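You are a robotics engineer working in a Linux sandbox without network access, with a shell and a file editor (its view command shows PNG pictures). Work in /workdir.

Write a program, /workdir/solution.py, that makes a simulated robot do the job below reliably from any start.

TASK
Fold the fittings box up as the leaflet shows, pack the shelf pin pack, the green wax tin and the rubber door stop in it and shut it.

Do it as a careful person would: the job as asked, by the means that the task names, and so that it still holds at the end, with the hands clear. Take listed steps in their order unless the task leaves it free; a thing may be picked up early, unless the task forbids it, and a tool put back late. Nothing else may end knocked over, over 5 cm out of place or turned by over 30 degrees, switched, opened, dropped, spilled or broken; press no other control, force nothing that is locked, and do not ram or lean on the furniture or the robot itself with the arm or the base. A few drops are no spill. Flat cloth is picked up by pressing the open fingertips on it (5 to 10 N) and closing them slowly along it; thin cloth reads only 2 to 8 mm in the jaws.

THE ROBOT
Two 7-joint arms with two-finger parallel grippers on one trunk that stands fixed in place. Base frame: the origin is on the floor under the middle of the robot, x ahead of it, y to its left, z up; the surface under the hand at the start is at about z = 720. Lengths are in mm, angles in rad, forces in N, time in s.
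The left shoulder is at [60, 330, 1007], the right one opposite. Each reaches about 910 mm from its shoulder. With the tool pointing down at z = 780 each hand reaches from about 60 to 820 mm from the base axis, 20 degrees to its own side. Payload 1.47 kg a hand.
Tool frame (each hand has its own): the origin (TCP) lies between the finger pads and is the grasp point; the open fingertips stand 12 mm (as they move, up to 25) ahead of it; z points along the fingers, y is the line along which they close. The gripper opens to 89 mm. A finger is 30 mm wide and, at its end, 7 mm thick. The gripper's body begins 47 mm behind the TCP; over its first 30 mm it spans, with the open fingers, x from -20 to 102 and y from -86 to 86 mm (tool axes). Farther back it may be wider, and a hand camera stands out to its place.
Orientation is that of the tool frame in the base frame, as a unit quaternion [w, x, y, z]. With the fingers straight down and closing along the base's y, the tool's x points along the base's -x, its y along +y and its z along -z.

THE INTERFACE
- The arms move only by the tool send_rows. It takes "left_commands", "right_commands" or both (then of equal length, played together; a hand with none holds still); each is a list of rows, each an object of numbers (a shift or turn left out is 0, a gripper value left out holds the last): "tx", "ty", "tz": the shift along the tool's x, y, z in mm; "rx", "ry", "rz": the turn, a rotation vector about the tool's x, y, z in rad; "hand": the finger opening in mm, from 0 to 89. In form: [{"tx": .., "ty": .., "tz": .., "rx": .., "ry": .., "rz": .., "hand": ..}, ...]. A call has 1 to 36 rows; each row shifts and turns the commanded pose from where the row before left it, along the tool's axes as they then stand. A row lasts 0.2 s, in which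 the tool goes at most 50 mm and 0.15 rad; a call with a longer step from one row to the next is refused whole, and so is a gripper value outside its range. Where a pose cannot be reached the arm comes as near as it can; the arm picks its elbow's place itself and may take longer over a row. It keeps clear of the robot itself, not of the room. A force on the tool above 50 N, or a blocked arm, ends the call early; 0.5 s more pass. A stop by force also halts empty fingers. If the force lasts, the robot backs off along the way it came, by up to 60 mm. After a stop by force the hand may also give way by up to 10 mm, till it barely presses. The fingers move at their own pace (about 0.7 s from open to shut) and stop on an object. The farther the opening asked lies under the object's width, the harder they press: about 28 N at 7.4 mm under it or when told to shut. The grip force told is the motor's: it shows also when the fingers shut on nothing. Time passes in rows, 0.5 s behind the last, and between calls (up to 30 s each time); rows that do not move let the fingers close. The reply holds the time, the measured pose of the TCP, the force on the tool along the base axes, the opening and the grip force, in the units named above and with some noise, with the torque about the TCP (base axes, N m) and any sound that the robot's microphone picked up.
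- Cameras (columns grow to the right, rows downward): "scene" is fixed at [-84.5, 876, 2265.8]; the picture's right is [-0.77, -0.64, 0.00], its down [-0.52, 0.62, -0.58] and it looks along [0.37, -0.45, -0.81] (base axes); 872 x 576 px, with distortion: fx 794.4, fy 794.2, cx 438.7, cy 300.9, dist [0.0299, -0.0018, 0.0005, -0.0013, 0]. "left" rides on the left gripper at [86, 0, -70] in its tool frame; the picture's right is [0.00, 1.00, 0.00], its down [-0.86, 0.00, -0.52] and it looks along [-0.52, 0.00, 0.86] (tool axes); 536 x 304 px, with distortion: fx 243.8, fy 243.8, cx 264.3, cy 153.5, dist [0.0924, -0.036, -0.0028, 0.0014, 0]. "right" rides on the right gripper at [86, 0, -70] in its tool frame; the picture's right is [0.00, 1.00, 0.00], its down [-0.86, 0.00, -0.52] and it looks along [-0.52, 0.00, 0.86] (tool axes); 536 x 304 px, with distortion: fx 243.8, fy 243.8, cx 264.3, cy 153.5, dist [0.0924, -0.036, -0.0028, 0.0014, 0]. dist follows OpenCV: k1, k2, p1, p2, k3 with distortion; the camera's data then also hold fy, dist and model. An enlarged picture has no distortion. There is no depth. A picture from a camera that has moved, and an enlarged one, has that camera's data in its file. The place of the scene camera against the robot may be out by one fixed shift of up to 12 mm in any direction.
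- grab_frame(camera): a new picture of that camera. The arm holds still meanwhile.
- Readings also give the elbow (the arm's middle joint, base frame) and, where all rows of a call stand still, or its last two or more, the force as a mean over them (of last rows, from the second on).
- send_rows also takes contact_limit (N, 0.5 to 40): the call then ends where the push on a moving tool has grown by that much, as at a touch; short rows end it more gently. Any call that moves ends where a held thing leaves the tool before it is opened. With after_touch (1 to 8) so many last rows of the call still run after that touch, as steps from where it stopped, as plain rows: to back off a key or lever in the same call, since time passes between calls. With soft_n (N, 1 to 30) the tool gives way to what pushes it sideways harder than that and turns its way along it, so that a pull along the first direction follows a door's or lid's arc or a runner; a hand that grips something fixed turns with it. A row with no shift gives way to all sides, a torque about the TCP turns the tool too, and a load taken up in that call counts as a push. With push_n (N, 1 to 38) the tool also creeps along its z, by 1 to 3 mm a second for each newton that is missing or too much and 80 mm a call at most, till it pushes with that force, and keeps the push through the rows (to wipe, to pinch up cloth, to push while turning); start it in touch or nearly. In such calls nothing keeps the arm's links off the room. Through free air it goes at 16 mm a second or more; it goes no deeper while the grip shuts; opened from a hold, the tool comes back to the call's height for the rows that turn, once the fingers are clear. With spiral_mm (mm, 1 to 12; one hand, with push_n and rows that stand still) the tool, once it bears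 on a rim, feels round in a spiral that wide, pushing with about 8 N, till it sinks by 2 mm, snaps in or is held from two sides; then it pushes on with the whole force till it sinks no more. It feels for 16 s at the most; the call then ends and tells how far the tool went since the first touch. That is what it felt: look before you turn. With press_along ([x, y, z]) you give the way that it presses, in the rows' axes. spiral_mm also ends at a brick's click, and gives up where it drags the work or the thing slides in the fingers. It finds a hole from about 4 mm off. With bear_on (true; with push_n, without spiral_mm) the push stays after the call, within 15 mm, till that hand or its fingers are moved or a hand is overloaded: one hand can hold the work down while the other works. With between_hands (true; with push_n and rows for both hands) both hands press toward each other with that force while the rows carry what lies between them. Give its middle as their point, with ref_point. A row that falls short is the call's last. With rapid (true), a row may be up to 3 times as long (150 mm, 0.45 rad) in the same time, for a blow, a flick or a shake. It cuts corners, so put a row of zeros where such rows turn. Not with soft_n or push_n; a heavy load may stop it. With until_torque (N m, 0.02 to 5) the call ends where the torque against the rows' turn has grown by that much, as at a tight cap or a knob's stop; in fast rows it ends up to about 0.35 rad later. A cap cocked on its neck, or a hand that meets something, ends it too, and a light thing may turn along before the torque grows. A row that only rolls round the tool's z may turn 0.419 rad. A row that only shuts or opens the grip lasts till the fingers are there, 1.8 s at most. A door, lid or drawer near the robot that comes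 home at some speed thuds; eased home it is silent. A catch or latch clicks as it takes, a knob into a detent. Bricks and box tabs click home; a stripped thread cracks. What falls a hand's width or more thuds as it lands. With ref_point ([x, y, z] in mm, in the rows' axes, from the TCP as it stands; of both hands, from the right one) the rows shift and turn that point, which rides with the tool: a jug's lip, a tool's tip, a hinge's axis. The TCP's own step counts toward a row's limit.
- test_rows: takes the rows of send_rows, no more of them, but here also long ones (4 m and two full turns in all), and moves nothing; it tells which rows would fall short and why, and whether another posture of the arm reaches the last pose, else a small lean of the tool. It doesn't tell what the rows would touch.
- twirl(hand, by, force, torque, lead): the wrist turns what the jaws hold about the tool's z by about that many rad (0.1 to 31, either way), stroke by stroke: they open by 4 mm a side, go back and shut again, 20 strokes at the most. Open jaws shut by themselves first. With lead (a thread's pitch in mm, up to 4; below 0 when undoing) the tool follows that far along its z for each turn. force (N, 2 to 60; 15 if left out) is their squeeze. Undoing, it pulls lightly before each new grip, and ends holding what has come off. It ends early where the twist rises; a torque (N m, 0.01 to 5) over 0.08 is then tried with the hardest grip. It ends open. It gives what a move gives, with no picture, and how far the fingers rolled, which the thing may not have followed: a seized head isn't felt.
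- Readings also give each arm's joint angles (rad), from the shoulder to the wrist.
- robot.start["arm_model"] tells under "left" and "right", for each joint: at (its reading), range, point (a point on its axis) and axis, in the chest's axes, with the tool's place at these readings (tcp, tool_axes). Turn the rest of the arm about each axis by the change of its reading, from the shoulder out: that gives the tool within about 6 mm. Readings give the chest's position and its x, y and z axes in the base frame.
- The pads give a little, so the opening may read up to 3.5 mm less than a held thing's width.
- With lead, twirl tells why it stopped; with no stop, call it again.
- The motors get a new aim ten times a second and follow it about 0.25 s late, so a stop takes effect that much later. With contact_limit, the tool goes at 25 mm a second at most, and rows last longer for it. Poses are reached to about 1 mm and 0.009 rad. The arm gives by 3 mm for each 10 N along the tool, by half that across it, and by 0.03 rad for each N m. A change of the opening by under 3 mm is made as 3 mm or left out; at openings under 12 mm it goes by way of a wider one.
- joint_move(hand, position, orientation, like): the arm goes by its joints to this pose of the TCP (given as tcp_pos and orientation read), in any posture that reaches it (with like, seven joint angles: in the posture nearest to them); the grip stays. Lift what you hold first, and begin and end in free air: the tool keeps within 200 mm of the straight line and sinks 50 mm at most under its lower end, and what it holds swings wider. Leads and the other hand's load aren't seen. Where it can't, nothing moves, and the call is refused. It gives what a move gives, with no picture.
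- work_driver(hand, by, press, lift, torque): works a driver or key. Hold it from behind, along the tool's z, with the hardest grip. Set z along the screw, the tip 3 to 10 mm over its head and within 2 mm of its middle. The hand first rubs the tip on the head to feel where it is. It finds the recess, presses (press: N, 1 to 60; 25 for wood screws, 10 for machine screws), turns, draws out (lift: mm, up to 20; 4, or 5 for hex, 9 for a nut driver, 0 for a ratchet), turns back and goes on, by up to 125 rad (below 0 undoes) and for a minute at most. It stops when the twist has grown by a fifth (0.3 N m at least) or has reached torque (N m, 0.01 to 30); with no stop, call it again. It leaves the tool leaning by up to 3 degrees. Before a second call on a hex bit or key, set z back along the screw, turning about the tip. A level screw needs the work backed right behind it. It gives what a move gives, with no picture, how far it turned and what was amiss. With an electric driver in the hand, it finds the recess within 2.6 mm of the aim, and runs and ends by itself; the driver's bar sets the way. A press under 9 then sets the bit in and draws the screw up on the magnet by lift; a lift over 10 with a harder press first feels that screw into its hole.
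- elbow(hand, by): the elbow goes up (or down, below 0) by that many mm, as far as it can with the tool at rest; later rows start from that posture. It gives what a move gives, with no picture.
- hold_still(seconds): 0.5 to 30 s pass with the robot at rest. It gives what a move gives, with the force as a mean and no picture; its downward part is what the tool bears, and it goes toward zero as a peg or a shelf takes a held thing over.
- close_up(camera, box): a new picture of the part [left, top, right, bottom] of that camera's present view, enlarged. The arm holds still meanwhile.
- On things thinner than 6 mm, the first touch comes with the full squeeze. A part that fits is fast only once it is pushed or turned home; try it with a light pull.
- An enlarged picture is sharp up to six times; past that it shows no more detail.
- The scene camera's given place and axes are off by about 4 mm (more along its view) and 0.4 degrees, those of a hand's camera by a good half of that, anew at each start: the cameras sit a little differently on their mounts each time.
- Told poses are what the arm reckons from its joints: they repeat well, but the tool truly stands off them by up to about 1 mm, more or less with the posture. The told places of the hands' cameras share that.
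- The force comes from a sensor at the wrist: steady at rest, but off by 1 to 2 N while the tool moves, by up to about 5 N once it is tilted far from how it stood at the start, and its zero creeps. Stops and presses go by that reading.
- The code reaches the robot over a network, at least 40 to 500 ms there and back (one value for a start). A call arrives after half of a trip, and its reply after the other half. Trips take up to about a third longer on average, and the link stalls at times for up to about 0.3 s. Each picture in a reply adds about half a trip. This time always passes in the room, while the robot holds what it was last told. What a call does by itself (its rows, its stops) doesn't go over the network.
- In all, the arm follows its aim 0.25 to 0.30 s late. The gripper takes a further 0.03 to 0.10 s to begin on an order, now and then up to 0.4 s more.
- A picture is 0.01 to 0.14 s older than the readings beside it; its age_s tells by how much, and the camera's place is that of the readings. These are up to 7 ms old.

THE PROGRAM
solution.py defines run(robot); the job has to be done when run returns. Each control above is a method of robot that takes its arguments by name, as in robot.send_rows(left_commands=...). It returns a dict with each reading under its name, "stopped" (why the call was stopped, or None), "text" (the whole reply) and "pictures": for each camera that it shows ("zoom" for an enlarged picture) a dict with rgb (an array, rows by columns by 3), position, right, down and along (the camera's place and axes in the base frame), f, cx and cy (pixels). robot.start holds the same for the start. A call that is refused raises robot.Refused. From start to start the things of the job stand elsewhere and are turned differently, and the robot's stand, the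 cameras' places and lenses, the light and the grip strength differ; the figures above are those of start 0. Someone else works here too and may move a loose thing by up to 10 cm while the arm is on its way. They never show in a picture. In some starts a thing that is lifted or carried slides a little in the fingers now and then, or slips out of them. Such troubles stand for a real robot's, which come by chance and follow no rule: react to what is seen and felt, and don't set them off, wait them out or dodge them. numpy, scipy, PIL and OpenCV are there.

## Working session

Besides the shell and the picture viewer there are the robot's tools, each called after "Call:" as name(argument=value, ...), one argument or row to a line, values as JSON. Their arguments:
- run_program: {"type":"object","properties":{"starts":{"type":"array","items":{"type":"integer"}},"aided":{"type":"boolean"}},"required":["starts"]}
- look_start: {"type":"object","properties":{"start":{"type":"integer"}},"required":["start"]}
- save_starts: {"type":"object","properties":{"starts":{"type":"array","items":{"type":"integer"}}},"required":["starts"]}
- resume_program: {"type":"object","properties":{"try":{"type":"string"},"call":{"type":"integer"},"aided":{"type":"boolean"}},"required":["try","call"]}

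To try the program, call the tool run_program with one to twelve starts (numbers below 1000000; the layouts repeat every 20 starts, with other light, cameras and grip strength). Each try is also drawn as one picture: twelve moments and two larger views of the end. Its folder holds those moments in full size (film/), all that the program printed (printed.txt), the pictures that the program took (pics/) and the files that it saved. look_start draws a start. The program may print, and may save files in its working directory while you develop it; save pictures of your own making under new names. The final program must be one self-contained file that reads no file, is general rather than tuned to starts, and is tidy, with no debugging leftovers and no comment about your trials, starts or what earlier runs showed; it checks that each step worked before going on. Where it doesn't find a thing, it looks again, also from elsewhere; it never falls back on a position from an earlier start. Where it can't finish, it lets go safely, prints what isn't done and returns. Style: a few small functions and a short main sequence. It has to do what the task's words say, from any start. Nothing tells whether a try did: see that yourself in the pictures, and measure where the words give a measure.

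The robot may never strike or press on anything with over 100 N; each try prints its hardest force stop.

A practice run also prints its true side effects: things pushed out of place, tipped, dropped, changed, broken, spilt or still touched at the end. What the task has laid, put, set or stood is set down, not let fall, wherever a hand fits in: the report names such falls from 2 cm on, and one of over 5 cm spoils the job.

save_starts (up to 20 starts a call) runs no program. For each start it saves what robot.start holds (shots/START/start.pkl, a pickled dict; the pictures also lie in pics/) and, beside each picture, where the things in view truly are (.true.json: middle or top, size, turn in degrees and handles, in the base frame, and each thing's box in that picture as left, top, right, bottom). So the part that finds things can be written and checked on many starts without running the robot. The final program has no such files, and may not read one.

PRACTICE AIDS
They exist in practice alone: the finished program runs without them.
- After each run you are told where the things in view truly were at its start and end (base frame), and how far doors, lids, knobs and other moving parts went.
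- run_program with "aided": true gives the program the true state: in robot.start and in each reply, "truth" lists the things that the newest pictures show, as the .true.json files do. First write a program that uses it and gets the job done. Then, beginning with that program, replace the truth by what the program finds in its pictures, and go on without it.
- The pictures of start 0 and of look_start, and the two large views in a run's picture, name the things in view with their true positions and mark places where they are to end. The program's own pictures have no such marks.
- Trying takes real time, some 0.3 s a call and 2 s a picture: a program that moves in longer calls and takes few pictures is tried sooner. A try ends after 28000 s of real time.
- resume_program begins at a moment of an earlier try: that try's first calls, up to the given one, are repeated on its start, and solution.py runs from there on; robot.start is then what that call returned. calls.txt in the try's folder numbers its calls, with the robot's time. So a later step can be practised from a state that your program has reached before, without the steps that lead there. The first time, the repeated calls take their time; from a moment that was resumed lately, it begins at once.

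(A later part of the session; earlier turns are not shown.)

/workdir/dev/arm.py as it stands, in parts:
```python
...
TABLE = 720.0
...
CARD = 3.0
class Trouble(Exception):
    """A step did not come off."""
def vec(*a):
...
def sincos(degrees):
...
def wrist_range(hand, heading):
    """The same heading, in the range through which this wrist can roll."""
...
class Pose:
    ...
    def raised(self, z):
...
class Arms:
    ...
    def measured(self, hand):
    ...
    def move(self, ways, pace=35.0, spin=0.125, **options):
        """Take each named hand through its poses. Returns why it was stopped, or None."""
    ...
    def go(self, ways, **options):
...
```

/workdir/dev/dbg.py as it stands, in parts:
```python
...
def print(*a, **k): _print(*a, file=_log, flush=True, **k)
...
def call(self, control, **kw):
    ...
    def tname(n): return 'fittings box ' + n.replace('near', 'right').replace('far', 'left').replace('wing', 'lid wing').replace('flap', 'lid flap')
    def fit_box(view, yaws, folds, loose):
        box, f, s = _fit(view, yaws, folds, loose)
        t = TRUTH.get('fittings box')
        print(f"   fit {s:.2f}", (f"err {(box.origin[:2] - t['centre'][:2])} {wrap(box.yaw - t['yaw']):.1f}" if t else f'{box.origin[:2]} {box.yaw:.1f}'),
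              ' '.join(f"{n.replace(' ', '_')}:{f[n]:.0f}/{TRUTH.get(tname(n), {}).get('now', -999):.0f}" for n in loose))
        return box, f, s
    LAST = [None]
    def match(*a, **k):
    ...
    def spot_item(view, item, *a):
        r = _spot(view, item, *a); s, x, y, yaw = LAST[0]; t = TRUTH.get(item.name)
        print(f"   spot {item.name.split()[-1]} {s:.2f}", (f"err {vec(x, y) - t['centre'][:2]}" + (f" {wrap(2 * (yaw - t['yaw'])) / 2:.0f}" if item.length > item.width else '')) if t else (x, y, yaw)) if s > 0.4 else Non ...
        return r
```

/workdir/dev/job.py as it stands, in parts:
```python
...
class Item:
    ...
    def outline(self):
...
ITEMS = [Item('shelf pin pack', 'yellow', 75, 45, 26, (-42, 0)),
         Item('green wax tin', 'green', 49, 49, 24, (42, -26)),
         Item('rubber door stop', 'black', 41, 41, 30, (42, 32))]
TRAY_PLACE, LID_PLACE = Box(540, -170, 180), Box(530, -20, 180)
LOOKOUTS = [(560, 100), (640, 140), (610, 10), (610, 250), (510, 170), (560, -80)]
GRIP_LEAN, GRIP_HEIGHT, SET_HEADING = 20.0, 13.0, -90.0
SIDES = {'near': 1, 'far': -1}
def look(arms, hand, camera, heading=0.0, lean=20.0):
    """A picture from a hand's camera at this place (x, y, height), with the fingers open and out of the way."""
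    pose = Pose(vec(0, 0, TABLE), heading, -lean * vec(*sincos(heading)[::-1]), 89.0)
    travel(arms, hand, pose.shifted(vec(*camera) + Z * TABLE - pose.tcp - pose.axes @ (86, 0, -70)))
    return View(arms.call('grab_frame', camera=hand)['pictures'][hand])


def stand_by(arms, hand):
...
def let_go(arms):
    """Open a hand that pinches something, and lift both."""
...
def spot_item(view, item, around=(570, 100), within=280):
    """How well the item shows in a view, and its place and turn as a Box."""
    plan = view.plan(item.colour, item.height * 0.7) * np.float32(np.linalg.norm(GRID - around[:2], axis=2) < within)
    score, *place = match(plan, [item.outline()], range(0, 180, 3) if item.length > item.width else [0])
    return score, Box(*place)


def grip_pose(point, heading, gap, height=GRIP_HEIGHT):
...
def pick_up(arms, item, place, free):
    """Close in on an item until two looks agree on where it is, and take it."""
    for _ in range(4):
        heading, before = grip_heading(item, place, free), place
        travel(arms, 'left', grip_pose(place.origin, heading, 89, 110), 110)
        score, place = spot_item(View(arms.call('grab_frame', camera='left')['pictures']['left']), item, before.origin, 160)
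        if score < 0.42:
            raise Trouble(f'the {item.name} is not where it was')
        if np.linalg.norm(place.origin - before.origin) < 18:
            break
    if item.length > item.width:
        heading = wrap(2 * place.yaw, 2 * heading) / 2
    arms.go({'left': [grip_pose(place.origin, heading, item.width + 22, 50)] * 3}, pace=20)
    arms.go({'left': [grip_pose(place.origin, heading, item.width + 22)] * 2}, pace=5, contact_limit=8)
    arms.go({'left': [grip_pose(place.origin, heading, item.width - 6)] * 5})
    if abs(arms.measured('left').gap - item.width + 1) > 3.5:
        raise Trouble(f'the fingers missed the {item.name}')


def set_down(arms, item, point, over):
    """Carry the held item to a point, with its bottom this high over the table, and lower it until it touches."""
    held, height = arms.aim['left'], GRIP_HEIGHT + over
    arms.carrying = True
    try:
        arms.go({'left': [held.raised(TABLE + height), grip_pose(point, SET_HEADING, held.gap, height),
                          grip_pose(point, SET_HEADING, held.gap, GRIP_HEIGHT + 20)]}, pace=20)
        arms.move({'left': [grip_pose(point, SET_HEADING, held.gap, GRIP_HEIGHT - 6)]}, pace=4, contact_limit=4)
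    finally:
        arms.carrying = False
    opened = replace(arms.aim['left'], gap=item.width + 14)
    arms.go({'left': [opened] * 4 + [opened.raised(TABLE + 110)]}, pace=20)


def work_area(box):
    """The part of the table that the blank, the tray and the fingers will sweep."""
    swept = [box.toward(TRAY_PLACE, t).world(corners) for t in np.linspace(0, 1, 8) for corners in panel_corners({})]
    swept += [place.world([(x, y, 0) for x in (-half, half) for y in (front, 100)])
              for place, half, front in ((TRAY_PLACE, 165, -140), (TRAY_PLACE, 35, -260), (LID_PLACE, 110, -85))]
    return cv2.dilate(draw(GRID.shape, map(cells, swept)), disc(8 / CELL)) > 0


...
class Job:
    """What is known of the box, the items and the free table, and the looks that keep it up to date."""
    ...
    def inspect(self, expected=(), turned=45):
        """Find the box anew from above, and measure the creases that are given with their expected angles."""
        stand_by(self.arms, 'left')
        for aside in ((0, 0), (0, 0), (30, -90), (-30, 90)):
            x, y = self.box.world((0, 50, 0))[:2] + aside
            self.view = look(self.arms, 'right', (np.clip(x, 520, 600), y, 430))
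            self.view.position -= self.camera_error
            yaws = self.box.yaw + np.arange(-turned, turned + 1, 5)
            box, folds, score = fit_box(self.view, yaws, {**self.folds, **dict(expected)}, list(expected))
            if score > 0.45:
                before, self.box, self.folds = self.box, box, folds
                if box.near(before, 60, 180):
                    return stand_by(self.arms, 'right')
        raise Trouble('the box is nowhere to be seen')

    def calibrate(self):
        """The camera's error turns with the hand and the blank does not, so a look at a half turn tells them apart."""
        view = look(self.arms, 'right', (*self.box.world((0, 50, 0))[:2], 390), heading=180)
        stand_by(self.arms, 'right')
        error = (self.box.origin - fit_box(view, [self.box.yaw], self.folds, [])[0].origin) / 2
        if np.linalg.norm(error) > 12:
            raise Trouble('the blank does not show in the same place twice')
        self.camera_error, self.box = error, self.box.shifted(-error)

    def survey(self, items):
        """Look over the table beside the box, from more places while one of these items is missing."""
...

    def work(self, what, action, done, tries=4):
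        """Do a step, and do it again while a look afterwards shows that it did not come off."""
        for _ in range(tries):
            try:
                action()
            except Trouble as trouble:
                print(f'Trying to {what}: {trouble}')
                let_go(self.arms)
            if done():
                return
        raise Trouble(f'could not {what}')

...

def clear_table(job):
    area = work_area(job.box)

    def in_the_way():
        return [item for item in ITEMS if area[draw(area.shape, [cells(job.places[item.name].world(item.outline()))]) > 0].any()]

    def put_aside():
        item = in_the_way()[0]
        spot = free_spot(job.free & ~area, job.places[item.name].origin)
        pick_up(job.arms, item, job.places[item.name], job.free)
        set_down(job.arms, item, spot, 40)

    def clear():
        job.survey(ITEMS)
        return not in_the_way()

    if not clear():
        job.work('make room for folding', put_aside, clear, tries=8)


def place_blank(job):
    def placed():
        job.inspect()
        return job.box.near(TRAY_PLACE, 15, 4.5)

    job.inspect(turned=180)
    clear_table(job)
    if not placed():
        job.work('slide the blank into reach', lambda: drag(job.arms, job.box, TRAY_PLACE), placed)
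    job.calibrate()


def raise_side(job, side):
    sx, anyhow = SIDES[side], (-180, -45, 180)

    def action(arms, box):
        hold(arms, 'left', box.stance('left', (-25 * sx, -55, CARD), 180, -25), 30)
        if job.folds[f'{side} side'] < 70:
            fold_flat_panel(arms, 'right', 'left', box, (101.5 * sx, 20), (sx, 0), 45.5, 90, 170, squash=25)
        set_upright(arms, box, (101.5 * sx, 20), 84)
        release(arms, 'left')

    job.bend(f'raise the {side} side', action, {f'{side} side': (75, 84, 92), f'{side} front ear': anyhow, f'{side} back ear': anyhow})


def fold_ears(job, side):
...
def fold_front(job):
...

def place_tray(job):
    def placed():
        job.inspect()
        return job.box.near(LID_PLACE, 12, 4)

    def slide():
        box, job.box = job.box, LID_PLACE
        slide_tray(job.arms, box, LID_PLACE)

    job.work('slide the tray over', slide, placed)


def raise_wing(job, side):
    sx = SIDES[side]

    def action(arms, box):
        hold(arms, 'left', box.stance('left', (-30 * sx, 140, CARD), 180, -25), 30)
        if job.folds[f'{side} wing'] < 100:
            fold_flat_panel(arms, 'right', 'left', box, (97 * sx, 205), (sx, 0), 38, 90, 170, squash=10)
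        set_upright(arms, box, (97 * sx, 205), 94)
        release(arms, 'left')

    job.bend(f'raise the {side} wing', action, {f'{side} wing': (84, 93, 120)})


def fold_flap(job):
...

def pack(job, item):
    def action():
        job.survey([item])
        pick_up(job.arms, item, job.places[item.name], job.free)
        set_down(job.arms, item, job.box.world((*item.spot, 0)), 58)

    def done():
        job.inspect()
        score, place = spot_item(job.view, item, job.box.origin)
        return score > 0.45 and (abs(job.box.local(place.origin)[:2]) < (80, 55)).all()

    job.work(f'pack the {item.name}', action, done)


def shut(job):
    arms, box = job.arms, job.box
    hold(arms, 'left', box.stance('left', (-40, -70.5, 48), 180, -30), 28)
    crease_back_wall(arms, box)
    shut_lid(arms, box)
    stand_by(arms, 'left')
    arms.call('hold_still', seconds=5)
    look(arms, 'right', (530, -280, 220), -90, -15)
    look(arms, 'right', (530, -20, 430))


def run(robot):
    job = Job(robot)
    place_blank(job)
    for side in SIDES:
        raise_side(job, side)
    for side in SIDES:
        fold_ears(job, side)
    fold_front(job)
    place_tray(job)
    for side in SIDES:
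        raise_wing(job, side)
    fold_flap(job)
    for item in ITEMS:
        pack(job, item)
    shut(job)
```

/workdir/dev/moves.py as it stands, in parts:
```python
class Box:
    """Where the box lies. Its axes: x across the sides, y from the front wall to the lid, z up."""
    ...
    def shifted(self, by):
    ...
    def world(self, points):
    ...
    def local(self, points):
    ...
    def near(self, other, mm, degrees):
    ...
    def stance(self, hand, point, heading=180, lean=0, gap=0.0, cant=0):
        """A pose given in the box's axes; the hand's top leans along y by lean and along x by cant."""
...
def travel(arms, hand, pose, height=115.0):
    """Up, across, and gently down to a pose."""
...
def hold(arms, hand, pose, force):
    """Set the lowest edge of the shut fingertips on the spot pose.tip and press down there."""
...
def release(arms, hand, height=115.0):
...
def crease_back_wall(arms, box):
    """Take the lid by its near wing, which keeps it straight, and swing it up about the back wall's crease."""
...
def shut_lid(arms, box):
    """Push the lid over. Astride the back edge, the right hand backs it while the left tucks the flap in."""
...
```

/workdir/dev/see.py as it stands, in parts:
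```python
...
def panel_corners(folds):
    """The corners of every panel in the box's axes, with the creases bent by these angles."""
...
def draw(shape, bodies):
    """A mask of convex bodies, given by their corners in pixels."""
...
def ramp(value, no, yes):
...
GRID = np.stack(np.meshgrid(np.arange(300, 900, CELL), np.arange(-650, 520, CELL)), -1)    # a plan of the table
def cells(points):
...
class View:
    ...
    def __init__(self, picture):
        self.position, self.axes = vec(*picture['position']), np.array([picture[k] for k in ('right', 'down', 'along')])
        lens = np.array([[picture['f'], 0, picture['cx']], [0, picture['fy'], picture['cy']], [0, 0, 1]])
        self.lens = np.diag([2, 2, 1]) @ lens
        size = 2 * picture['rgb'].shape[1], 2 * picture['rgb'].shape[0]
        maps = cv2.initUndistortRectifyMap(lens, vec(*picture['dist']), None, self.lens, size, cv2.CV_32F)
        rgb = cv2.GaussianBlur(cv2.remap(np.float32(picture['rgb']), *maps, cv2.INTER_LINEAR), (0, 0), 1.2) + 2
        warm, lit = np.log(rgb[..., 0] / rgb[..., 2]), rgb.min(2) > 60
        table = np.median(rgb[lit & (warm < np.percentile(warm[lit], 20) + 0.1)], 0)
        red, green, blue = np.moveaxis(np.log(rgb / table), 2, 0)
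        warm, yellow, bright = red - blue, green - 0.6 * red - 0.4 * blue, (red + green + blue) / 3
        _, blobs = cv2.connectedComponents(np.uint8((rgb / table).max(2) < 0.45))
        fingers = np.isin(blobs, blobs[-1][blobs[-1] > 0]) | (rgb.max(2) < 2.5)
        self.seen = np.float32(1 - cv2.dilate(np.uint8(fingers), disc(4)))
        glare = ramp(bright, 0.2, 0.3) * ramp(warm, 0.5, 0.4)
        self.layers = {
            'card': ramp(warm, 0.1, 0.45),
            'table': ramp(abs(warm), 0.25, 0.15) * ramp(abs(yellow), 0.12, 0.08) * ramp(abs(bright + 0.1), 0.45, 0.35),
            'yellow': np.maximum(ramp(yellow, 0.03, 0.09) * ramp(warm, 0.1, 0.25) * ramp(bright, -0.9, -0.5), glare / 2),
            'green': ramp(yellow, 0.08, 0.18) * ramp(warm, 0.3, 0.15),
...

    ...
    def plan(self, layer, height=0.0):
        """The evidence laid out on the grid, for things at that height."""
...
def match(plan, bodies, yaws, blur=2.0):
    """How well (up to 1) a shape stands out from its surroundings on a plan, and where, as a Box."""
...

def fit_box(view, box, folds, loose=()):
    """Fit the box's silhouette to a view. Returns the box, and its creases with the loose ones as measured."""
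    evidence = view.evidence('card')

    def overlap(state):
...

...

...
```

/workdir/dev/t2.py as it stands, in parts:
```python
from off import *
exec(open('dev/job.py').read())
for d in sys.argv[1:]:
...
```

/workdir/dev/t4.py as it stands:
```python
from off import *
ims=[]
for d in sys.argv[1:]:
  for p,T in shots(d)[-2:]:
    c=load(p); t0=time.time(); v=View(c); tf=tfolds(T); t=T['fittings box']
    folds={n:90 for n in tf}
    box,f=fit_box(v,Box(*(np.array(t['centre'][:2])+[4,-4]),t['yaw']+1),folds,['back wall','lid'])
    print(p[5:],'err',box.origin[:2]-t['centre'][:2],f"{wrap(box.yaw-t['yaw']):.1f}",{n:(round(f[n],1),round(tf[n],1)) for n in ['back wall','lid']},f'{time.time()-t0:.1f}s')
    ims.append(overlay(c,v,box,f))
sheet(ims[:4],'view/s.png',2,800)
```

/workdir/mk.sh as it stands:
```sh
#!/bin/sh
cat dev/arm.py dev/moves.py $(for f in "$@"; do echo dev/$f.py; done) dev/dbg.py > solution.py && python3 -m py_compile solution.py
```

View /workdir/view/s.png

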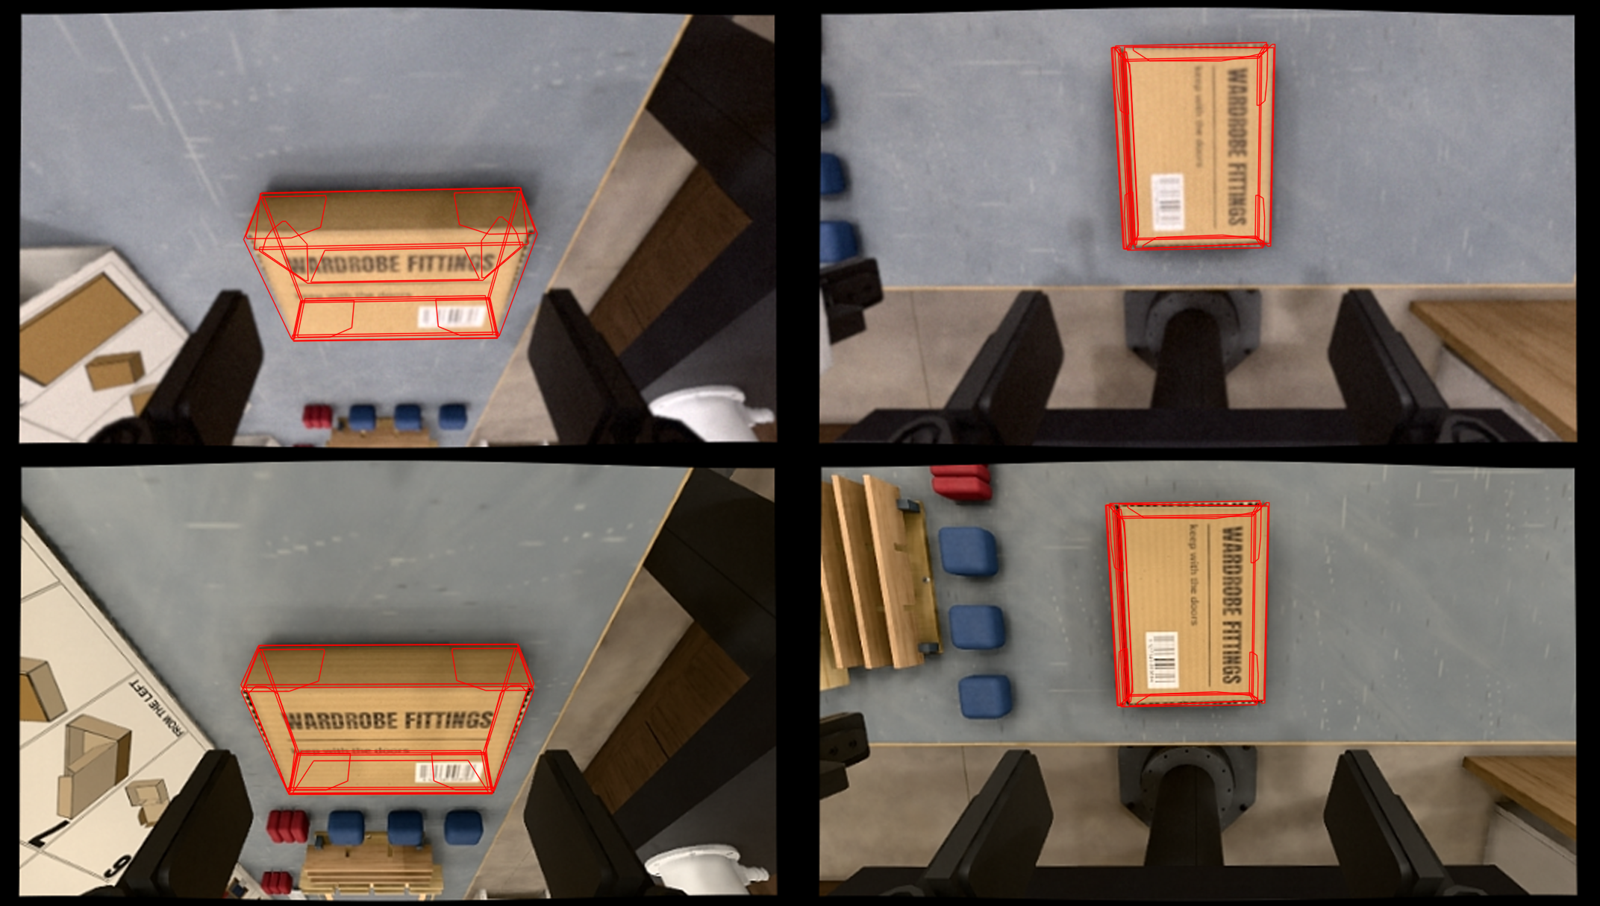

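```bash
cd /workdir && cp dev/job.py dev/job_old.py && python3 - <<'EOF'
s=open('dev/see.py').read()
s=s.replace("'card': ramp(warm, 0.1, 0.45),","'card': np.maximum(ramp(warm, 0.1, 0.45), glare / 2),")
open('dev/see.py','w').write(s)

m=open('dev/moves.py').read()
m+='''

def press_lid(arms, box):
    """Push the lid's front down until it lies level with the walls."""
    level = box.stance('right', (0, -40, 45))
    travel(arms, 'right', level.shifted(Z * 65))
    arms.move({'right': [level] * 4}, pace=4, contact_limit=8)
    release(arms, 'right')
'''
open('dev/moves.py','w').write(m)

j=open('dev/job.py').read()
j=j.replace("GRIP_LEAN, GRIP_HEIGHT, SET_HEADING = 20.0, 13.0, -90.0","GRIP_LEAN, GRIP_HEIGHT, SET_HEADING = 20.0, 12.0, -90.0")
j=j.replace('''    score, *place = match(plan, [item.outline()], range(0, 180, 3) if item.length > item.width else [0])
    return score, Box(*place)
''','''    return match(plan, [item.outline()], range(0, 180, 3) if item.length > item.width else [0])
''')
j=j.replace("item.width + 22, 50)] * 3}, pace=20)","item.width + 22, 60)] * 3}, pace=20)")
old=j[j.index("def set_down"):j.index("def work_area")]
new='''def set_down(arms, item, point, over):
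    """Carry the held item to a point, with its bottom this high over the table, and lower it until it touches."""
    held, height = arms.aim['left'], GRIP_HEIGHT + over
    arms.carrying = True
    try:
        arms.go({'left': [held.raised(TABLE + height), grip_pose(point, SET_HEADING, held.gap, height)]}, pace=20)
    finally:
        if arms.measured('left').gap > held.gap + 2:
            arms.move({'left': [arms.aim['left'].raised(TABLE + GRIP_HEIGHT - 6)]}, pace=4, contact_limit=4)
        arms.carrying = False
    opened = replace(arms.aim['left'], gap=item.width + 14)
    arms.go({'left': [opened] * 4 + [opened.raised(TABLE + 110)]}, pace=20)


'''
j=j.replace(old,new)
j=j.replace('''            yaws = self.box.yaw + np.arange(-turned, turned + 1, 5)
            box, folds, score = fit_box(self.view, yaws, {**self.folds, **dict(expected)}, list(expected))
            if score > 0.45:
                before, self.box, self.folds = self.box, box, folds
                if box.near(before, 60, 180):
                    return stand_by(self.arms, 'right')
''','''            folds, before = {**self.folds, **dict(expected)}, self.box
            score, box = match(self.view.plan('card', CARD), panel_corners(folds), before.yaw + np.arange(-turned, turned + 1, 5))
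            if score > 0.45:
                self.box, self.folds = fit_box(self.view, box, folds, list(expected))
                if self.box.near(before, 60, 180):
                    return stand_by(self.arms, 'right')
''')
j=j.replace("fit_box(view, [self.box.yaw], self.folds, [])[0].origin","fit_box(view, self.box, self.folds)[0].origin")
old=j[j.index("    def work("):j.index("def clear_table")]
new='''    def attempt(self, what, action):
        try:
            action()
        except Trouble as trouble:
            print(f'Trying to {what}: {trouble}')
            let_go(self.arms)

    def work(self, what, action, done, tries=4):
        """Do a step, and do it again while a look afterwards shows that it did not come off."""
        for _ in range(tries):
            self.attempt(what, action)
            if done():
                return
        raise Trouble(f'could not {what}')

    def place_box(self, mm, degrees):
        """Bring the blank to where its walls can be reached, or the finished tray to where its lid can."""
        goal, slide = (LID_PLACE, slide_tray) if self.folds['front wall'] > 80 else (TRAY_PLACE, drag)
        for _ in range(3):
            if not self.box.near(goal, mm, degrees):
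                self.attempt('slide the box into reach', lambda: slide(self.arms, self.box, goal))
                self.inspect()
        if not self.box.near(goal, 45, 14):
            raise Trouble('could not slide the box into reach')

    def bend(self, what, action, goals):
        """A step whose outcome is the creases' angles; goals gives each as (least, expected, most)."""
        def act():
            self.place_box(45, 14)
            action(self.arms, self.box)

        def done():
            self.inspect({name: goal[1] for name, goal in goals.items()})
            return all(low <= self.folds[name] <= high for name, (low, _, high) in goals.items())

        self.work(what, act, done)


'''
j=j.replace(old,new)
old=j[j.index("def place_blank"):j.index("def raise_side")]
new='''def place_blank(job):
    job.inspect(turned=180)
    clear_table(job)
    job.inspect()
    job.place_box(15, 4)
    job.calibrate()


'''
j=j.replace(old,new)
old=j[j.index("def place_tray"):j.index("def raise_wing")]
j=j.replace(old,'')
old=j[j.index("def pack("):]
new='''def pack(job, item):
    def action():
        job.survey([item])
        floor = draw(GRID.shape, [cells(job.box.world([(x, y, 0) for x in (-95, 95) for y in (-65, 70)]))]) > 0
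        pick_up(job.arms, item, job.places[item.name], job.free | floor)
        set_down(job.arms, item, job.box.world((*item.spot, 0)), 62)

    def done():
        job.inspect()
        score, place = spot_item(job.view, item, job.box.origin)
        return score > 0.45 and np.linalg.norm(job.box.local(place.origin)[:2] - item.spot) < 14

    job.work(f'pack the {item.name}', action, done, tries=6)


def shut(job):
    def lid_angle():
        return job.folds['back wall'] + job.folds['lid']

    def action():
        arms, box = job.arms, job.box
        if lid_angle() < 160:
            hold(arms, 'left', box.stance('left', (-40, -70.5, 48), 180, -30), 28)
            if job.folds['back wall'] < 15:
                crease_back_wall(arms, box)
            shut_lid(arms, box)
            stand_by(arms, 'left')
        press_lid(arms, box)

    def done():
        job.arms.call('hold_still', seconds=5)
        job.inspect(dict.fromkeys(('back wall', 'lid', 'flap'), 90))
        if lid_angle() > 150:
            view = look(job.arms, 'right', (*job.box.world((0, 260, 0))[:2], 220), job.box.yaw + 90, -15)
            job.folds = fit_box(view, job.box, job.folds, ('back wall', 'lid'))[1]
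            stand_by(job.arms, 'right')
        return lid_angle() > 175

    job.work('shut the lid', action, done)


def run(robot):
    job = Job(robot)
    try:
        place_blank(job)
        for side in SIDES:
            raise_side(job, side)
        for side in SIDES:
            fold_ears(job, side)
        fold_front(job)
        job.place_box(12, 4)
        for side in SIDES:
            raise_wing(job, side)
        fold_flap(job)
        for item in ITEMS:
            pack(job, item)
        shut(job)
        print('The box is folded, packed and shut.')
    except (Trouble, robot.Refused) as trouble:
        let_go(job.arms)
        print(f'The job is not finished: {trouble}.')
'''
j=j.replace(old,new)
j=j.replace("    pose = Pose(vec(0, 0, TABLE), heading, -lean * vec(*sincos(heading)[::-1]), 89.0)","    pose = Pose(vec(0, 0, TABLE), wrist_range(hand, heading), -lean * vec(*sincos(heading)[::-1]), 89.0)")
open('dev/job.py','w').write(j)

d=open('dev/dbg.py').read()
d=d.replace('''    def fit_box(view, yaws, folds, loose):
        box, f, s = _fit(view, yaws, folds, loose)
''','''    def fit_box(view, box, folds, loose=()):
        box, f = _fit(view, box, folds, loose); s = LAST[0][0]
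''').replace("        return box, f, s\n","        return box, f\n")
d=d.replace("s, x, y, yaw = LAST[0]; t","s = r[0]; x, y = r[1].origin[:2]; yaw = r[1].yaw; t")
open('dev/dbg.py','w').write(d)
EOF
python3 dev/t4.py runs/068_start8 runs/068_start7; ./mk.sh see job
```

```text
068_start8/pics/471_right.png err [-3. -2.] 0.4 {'back wall': (116, 86.9), 'lid': (90, 89.9)} 0.3s
068_start8/pics/474_right.png err [-0.4  0.6] 0.1 {'back wall': (84.8, 86.9), 'lid': (90, 89.9)} 0.3s
068_start7/pics/547_right.png err [4.4 1. ] -0.6 {'back wall': (87.2, 87.0), 'lid': (90, 91.0)} 0.2s
068_start7/pics/550_right.png err [0.4 6.6] -0.3 {'back wall': (84, 87.0), 'lid': (90, 91.0)} 0.3s
```

```bash
cd /workdir && ls && cat mk.sh && wc -l dev/*.py && cat dev/arm.py
```

```text
__pycache__
dev
lg.sh
mk.sh
pics
runs
shots
sm.py
solution.py
start0
view
#!/bin/sh
cat dev/arm.py dev/moves.py $(for f in "$@"; do echo dev/$f.py; done) dev/dbg.py > solution.py && python3 -m py_compile solution.py
  226 dev/arm.py
   27 dev/col.py
   71 dev/dbg.py
   10 dev/e.py
  120 dev/j1.py
  367 dev/job.py
  346 dev/job_old.py
   32 dev/kin.py
   15 dev/lay.py
  340 dev/moves.py
   20 dev/off.py
  142 dev/see.py
   11 dev/sheet.py
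   11 dev/t1.py
   13 dev/t2.py
    8 dev/t3.py
   10 dev/t4.py
   23 dev/vis.py
 1792 total
import re
import numpy as np
import cv2
from dataclasses import dataclass, replace
from functools import partial
from scipy.spatial.transform import Rotation

TABLE = 720.0
X, Y, Z = np.eye(3)
HANDS = ('left', 'right')
JOINT_STIFFNESS = np.array([1500., 1500., 1000., 1000., 1000., 800., 800.])   # N m / rad
TOOL_GIVE = np.diag([0.15, 0.15, 0.3])                                        # mm / N
ELBOW_OUT = [-0.7, 0.85, 0.9, 1.8, -0.7, 0.9]
SHOULDER = {'left': (60, 330, 1007), 'right': (60, -330, 1007)}
PAD_WIDTH, PAD_THICK, PAD_FACE = 31.0, 7.0, 5.5
CARD = 3.0


class Trouble(Exception):
    """A step did not come off."""


def vec(*a):
    return np.array(a, float)


def unit(v):
    return np.asarray(v, float) / np.linalg.norm(v)


def turn(axis, degrees):
    return Rotation.from_rotvec(unit(axis) * np.radians(degrees)).as_matrix()


def sincos(degrees):
    return np.sin(np.radians(degrees)), np.cos(np.radians(degrees))


def wrap(degrees, middle=0.0):
    return (degrees - middle + 180.0) % 360.0 - 180.0 + middle


def wrist_range(hand, heading):
    """The same heading, in the range through which this wrist can roll."""
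    return wrap(heading, 32.0 if hand == 'right' else -32.0)


def finger_reach(gap):
    """How far the fingertips stand ahead of the TCP at this opening."""
    return np.sqrt(55.0 ** 2 - (gap / 2 - 9) ** 2) - 30.0


def tool_axes(heading, lean):
    """Fingers down, camera side toward heading, top leaning by lean (degrees toward x and y)."""
    upright = turn(Z, heading) @ np.diag([1., -1., -1.])
    return Rotation.from_rotvec(np.radians([-lean[1], lean[0], 0])).as_matrix() @ upright


@dataclass
class Pose:
    tip: np.ndarray      # the point midway between the fingertips
    heading: float
    lean: np.ndarray
    gap: float

    @property
    def axes(self):
        return tool_axes(self.heading, self.lean)

    @property
    def tcp(self):
        return self.tip - self.axes[:, 2] * finger_reach(self.gap)

    def shifted(self, by):
        return replace(self, tip=self.tip + by)

    def raised(self, z):
        return self.shifted(Z * (z - self.tip[2]))

    def toward(self, other, t):
        return Pose(*(a + (b - a) * t for a, b in zip(vars(self).values(), vars(other).values())))


class Arms:
    """Both arms, moved along ways of poses."""

    def __init__(self, robot):
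        self.robot, self.last = robot, robot.start
        self.carrying, self.clicks = False, 0
        self.model = robot.start['arm_model']
        self.aim, self.zero = {}, {hand: np.zeros(3) for hand in HANDS}
        for hand in HANDS:
            self.resync(hand)

    def call(self, control, **arguments):
        reply = getattr(self.robot, control)(**arguments)
        self.clicks += ''.join(re.findall('heard:.*', reply['text'])).count('click')
        if 'left_tcp_pos' in reply:
            self.last = reply
        return reply

    def measured(self, hand):
        w, x, y, z = self.last[hand + '_orientation']
        axes = Rotation.from_quat([x, y, z, w]).as_matrix()
        up, gap = -axes[:, 2], self.last[hand + '_opening']
        lean = up[:2] / max(np.hypot(*up[:2]), 1e-9) * np.degrees(np.arccos(min(up[2], 1.0)))
        ahead = tool_axes(0, lean).T @ axes[:, 0]
        heading = wrist_range(hand, np.degrees(np.arctan2(-ahead[1], ahead[0])))
        return Pose(self.last[hand + '_tcp_pos'] + axes[:, 2] * finger_reach(gap), heading, lean, gap)

    def force(self, hand):
        return self.last[hand + '_wrist_force'] - self.zero[hand]

    def tare(self, hand, pose):
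        """Come to rest at a pose in free air and take the force and the pose read there as true."""
        self.go({hand: [pose] * 3}, pace=10)
        self.zero[hand] = np.array(self.last[hand + '_wrist_force'])
        self.resync(hand)

    def resync(self, hand):
        now = self.measured(hand)
        gap = self.aim[hand].gap if hand in self.aim else now.gap
        self.aim[hand] = replace(now, gap=gap).shifted(now.axes[:, 2] * (finger_reach(gap) - finger_reach(now.gap)))

    def kinematics(self, hand, joints):
        """The TCP, the tool's axes and the 6 x 7 Jacobian at these joint angles."""
        model = self.model[hand]
        moved, shift, points, axes = np.eye(3), np.zeros(3), [], []
        for angle, at, point, axis in zip(joints, model['at'], model['point'], model['axis']):
            points.append(moved @ point + shift)
            axes.append(moved @ axis)
            step = turn(axes[-1], np.degrees(angle - at))
            moved, shift = step @ moved, step @ (shift - points[-1]) + points[-1]
        tcp = moved @ model['tcp'] + shift
        jacobian = np.c_[np.cross(axes, tcp - np.array(points)), axes].T
        return tcp + self.last['chest position'], moved @ np.transpose(model['tool_axes']), jacobian

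    def posture(self, hand, pose):
        """Joint angles for a pose, with the elbow out to the side, away from where the shoulder locks."""
        roll = np.radians(30 + (pose.heading if hand == 'left' else -pose.heading))
        joints, scale = vec(*ELBOW_OUT, roll), vec(300, 300, 300, 1, 1, 1)
        for _ in range(40):
            tcp, axes, jacobian = self.kinematics(hand, joints)
            miss = np.r_[pose.tcp - tcp, Rotation.from_matrix(pose.axes @ axes.T).as_rotvec()] / scale
            joints += np.linalg.pinv(jacobian / scale[:, None], 1e-3) @ miss * min(1, 0.2 / (np.linalg.norm(miss) + 1e-9))
        return joints

    def give(self, hand):
        """The tool's shift for each newton that acts on it (3 x 3), in the present posture."""
        levers = self.kinematics(hand, self.last[hand + '_joint angles'])[2][:3]
        tool = self.aim[hand].axes
        return levers / JOINT_STIFFNESS @ levers.T / 1000 + tool @ TOOL_GIVE @ tool.T

    def pushing(self, hand, pose, force):
        """The pose to ask for so that the tool stands at pose while it pushes with force."""
        return pose.shifted(self.give(hand) @ force)

    def steps(self, hand, way, pace, spin):
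        here, out = self.aim[hand], []
        for there in way:
            angle = Rotation.from_matrix(here.axes.T @ there.axes).magnitude()
            angle = max(angle, np.radians(abs(there.heading - here.heading)))
            n = int(max(np.linalg.norm(there.tcp - here.tcp) / pace, angle / spin, 0)) + 1
            out += [here.toward(there, (i + 1) / n) for i in range(n)]
            here = there
        return out

    def row(self, here, there):
        shift = here.axes.T @ (there.tcp - here.tcp)
        spin = Rotation.from_matrix(here.axes.T @ there.axes).as_rotvec()
        return dict(zip(('tx', 'ty', 'tz', 'rx', 'ry', 'rz', 'hand'),
                        map(float, (*shift, *spin, np.clip(there.gap, 0, 89)))))

    def move(self, ways, pace=35.0, spin=0.125, **options):
        """Take each named hand through its poses. Returns why it was stopped, or None."""
        plans = {hand: self.steps(hand, way, pace, spin) for hand, way in ways.items()}
        while any(plans.values()):
            count = min(36, max(map(len, plans.values())))
            parts = {hand: (plan + [plan[-1] if plan else self.aim[hand]] * count)[:count] for hand, plan in plans.items()}
            rows = {hand + '_commands': [self.row(*pair) for pair in zip([self.aim[hand]] + part, part)]
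                    for hand, part in parts.items()}
            stopped = self.call('send_rows', **rows, **options)['stopped']
            if stopped and 'left the tool' in stopped and not self.carrying:
                count = int(re.search(r'row (\d+)', stopped).group(1))
                self.recover({hand: part[count - 1] for hand, part in parts.items()})
            elif stopped:
                for hand in HANDS:
                    self.resync(hand)
                return stopped
            else:
                for hand, part in parts.items():
                    self.aim[hand] = part[-1]
                    self.check_reached(hand)
            plans = {hand: plan[count:] for hand, plan in plans.items()}
        return None

    def go(self, ways, **options):
        stopped = self.move(ways, **options)
        if stopped:
            raise Trouble(stopped)

    def settle(self, hand, pose):
        """Go to a pose in free air by the joints, with the elbow out to the side, if there is such a way."""
        x, y, z, w = Rotation.from_matrix(pose.axes).as_quat()
        try:
            self.call('joint_move', hand=hand, position=pose.tcp.tolist(), orientation=[w, x, y, z],
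                      like=self.posture(hand, pose).tolist())
        except self.robot.Refused:
            return
        self.resync(hand)

    def recover(self, poses):
        """Card that slides off a finger stops the call and slackens both hands: take up the aims again."""
        self.aim.update(poses)
        aims = dict(self.aim)
        for hand in HANDS:
            self.resync(hand)
        for hand in sorted(HANDS, key=lambda hand: hand in poses):
            self.move({hand: [aims[hand]]}, pace=6)

    def check_reached(self, hand):
        is_at, aim = self.measured(hand), self.aim[hand]
        miss = is_at.tcp - aim.tcp - self.give(hand) @ self.force(hand)
        if np.linalg.norm(miss) > 12 or Rotation.from_matrix(is_at.axes.T @ aim.axes).magnitude() > 0.1:
            self.resync(hand)
            raise Trouble(f'the {hand} hand cannot reach {aim.tip.round()}')
```

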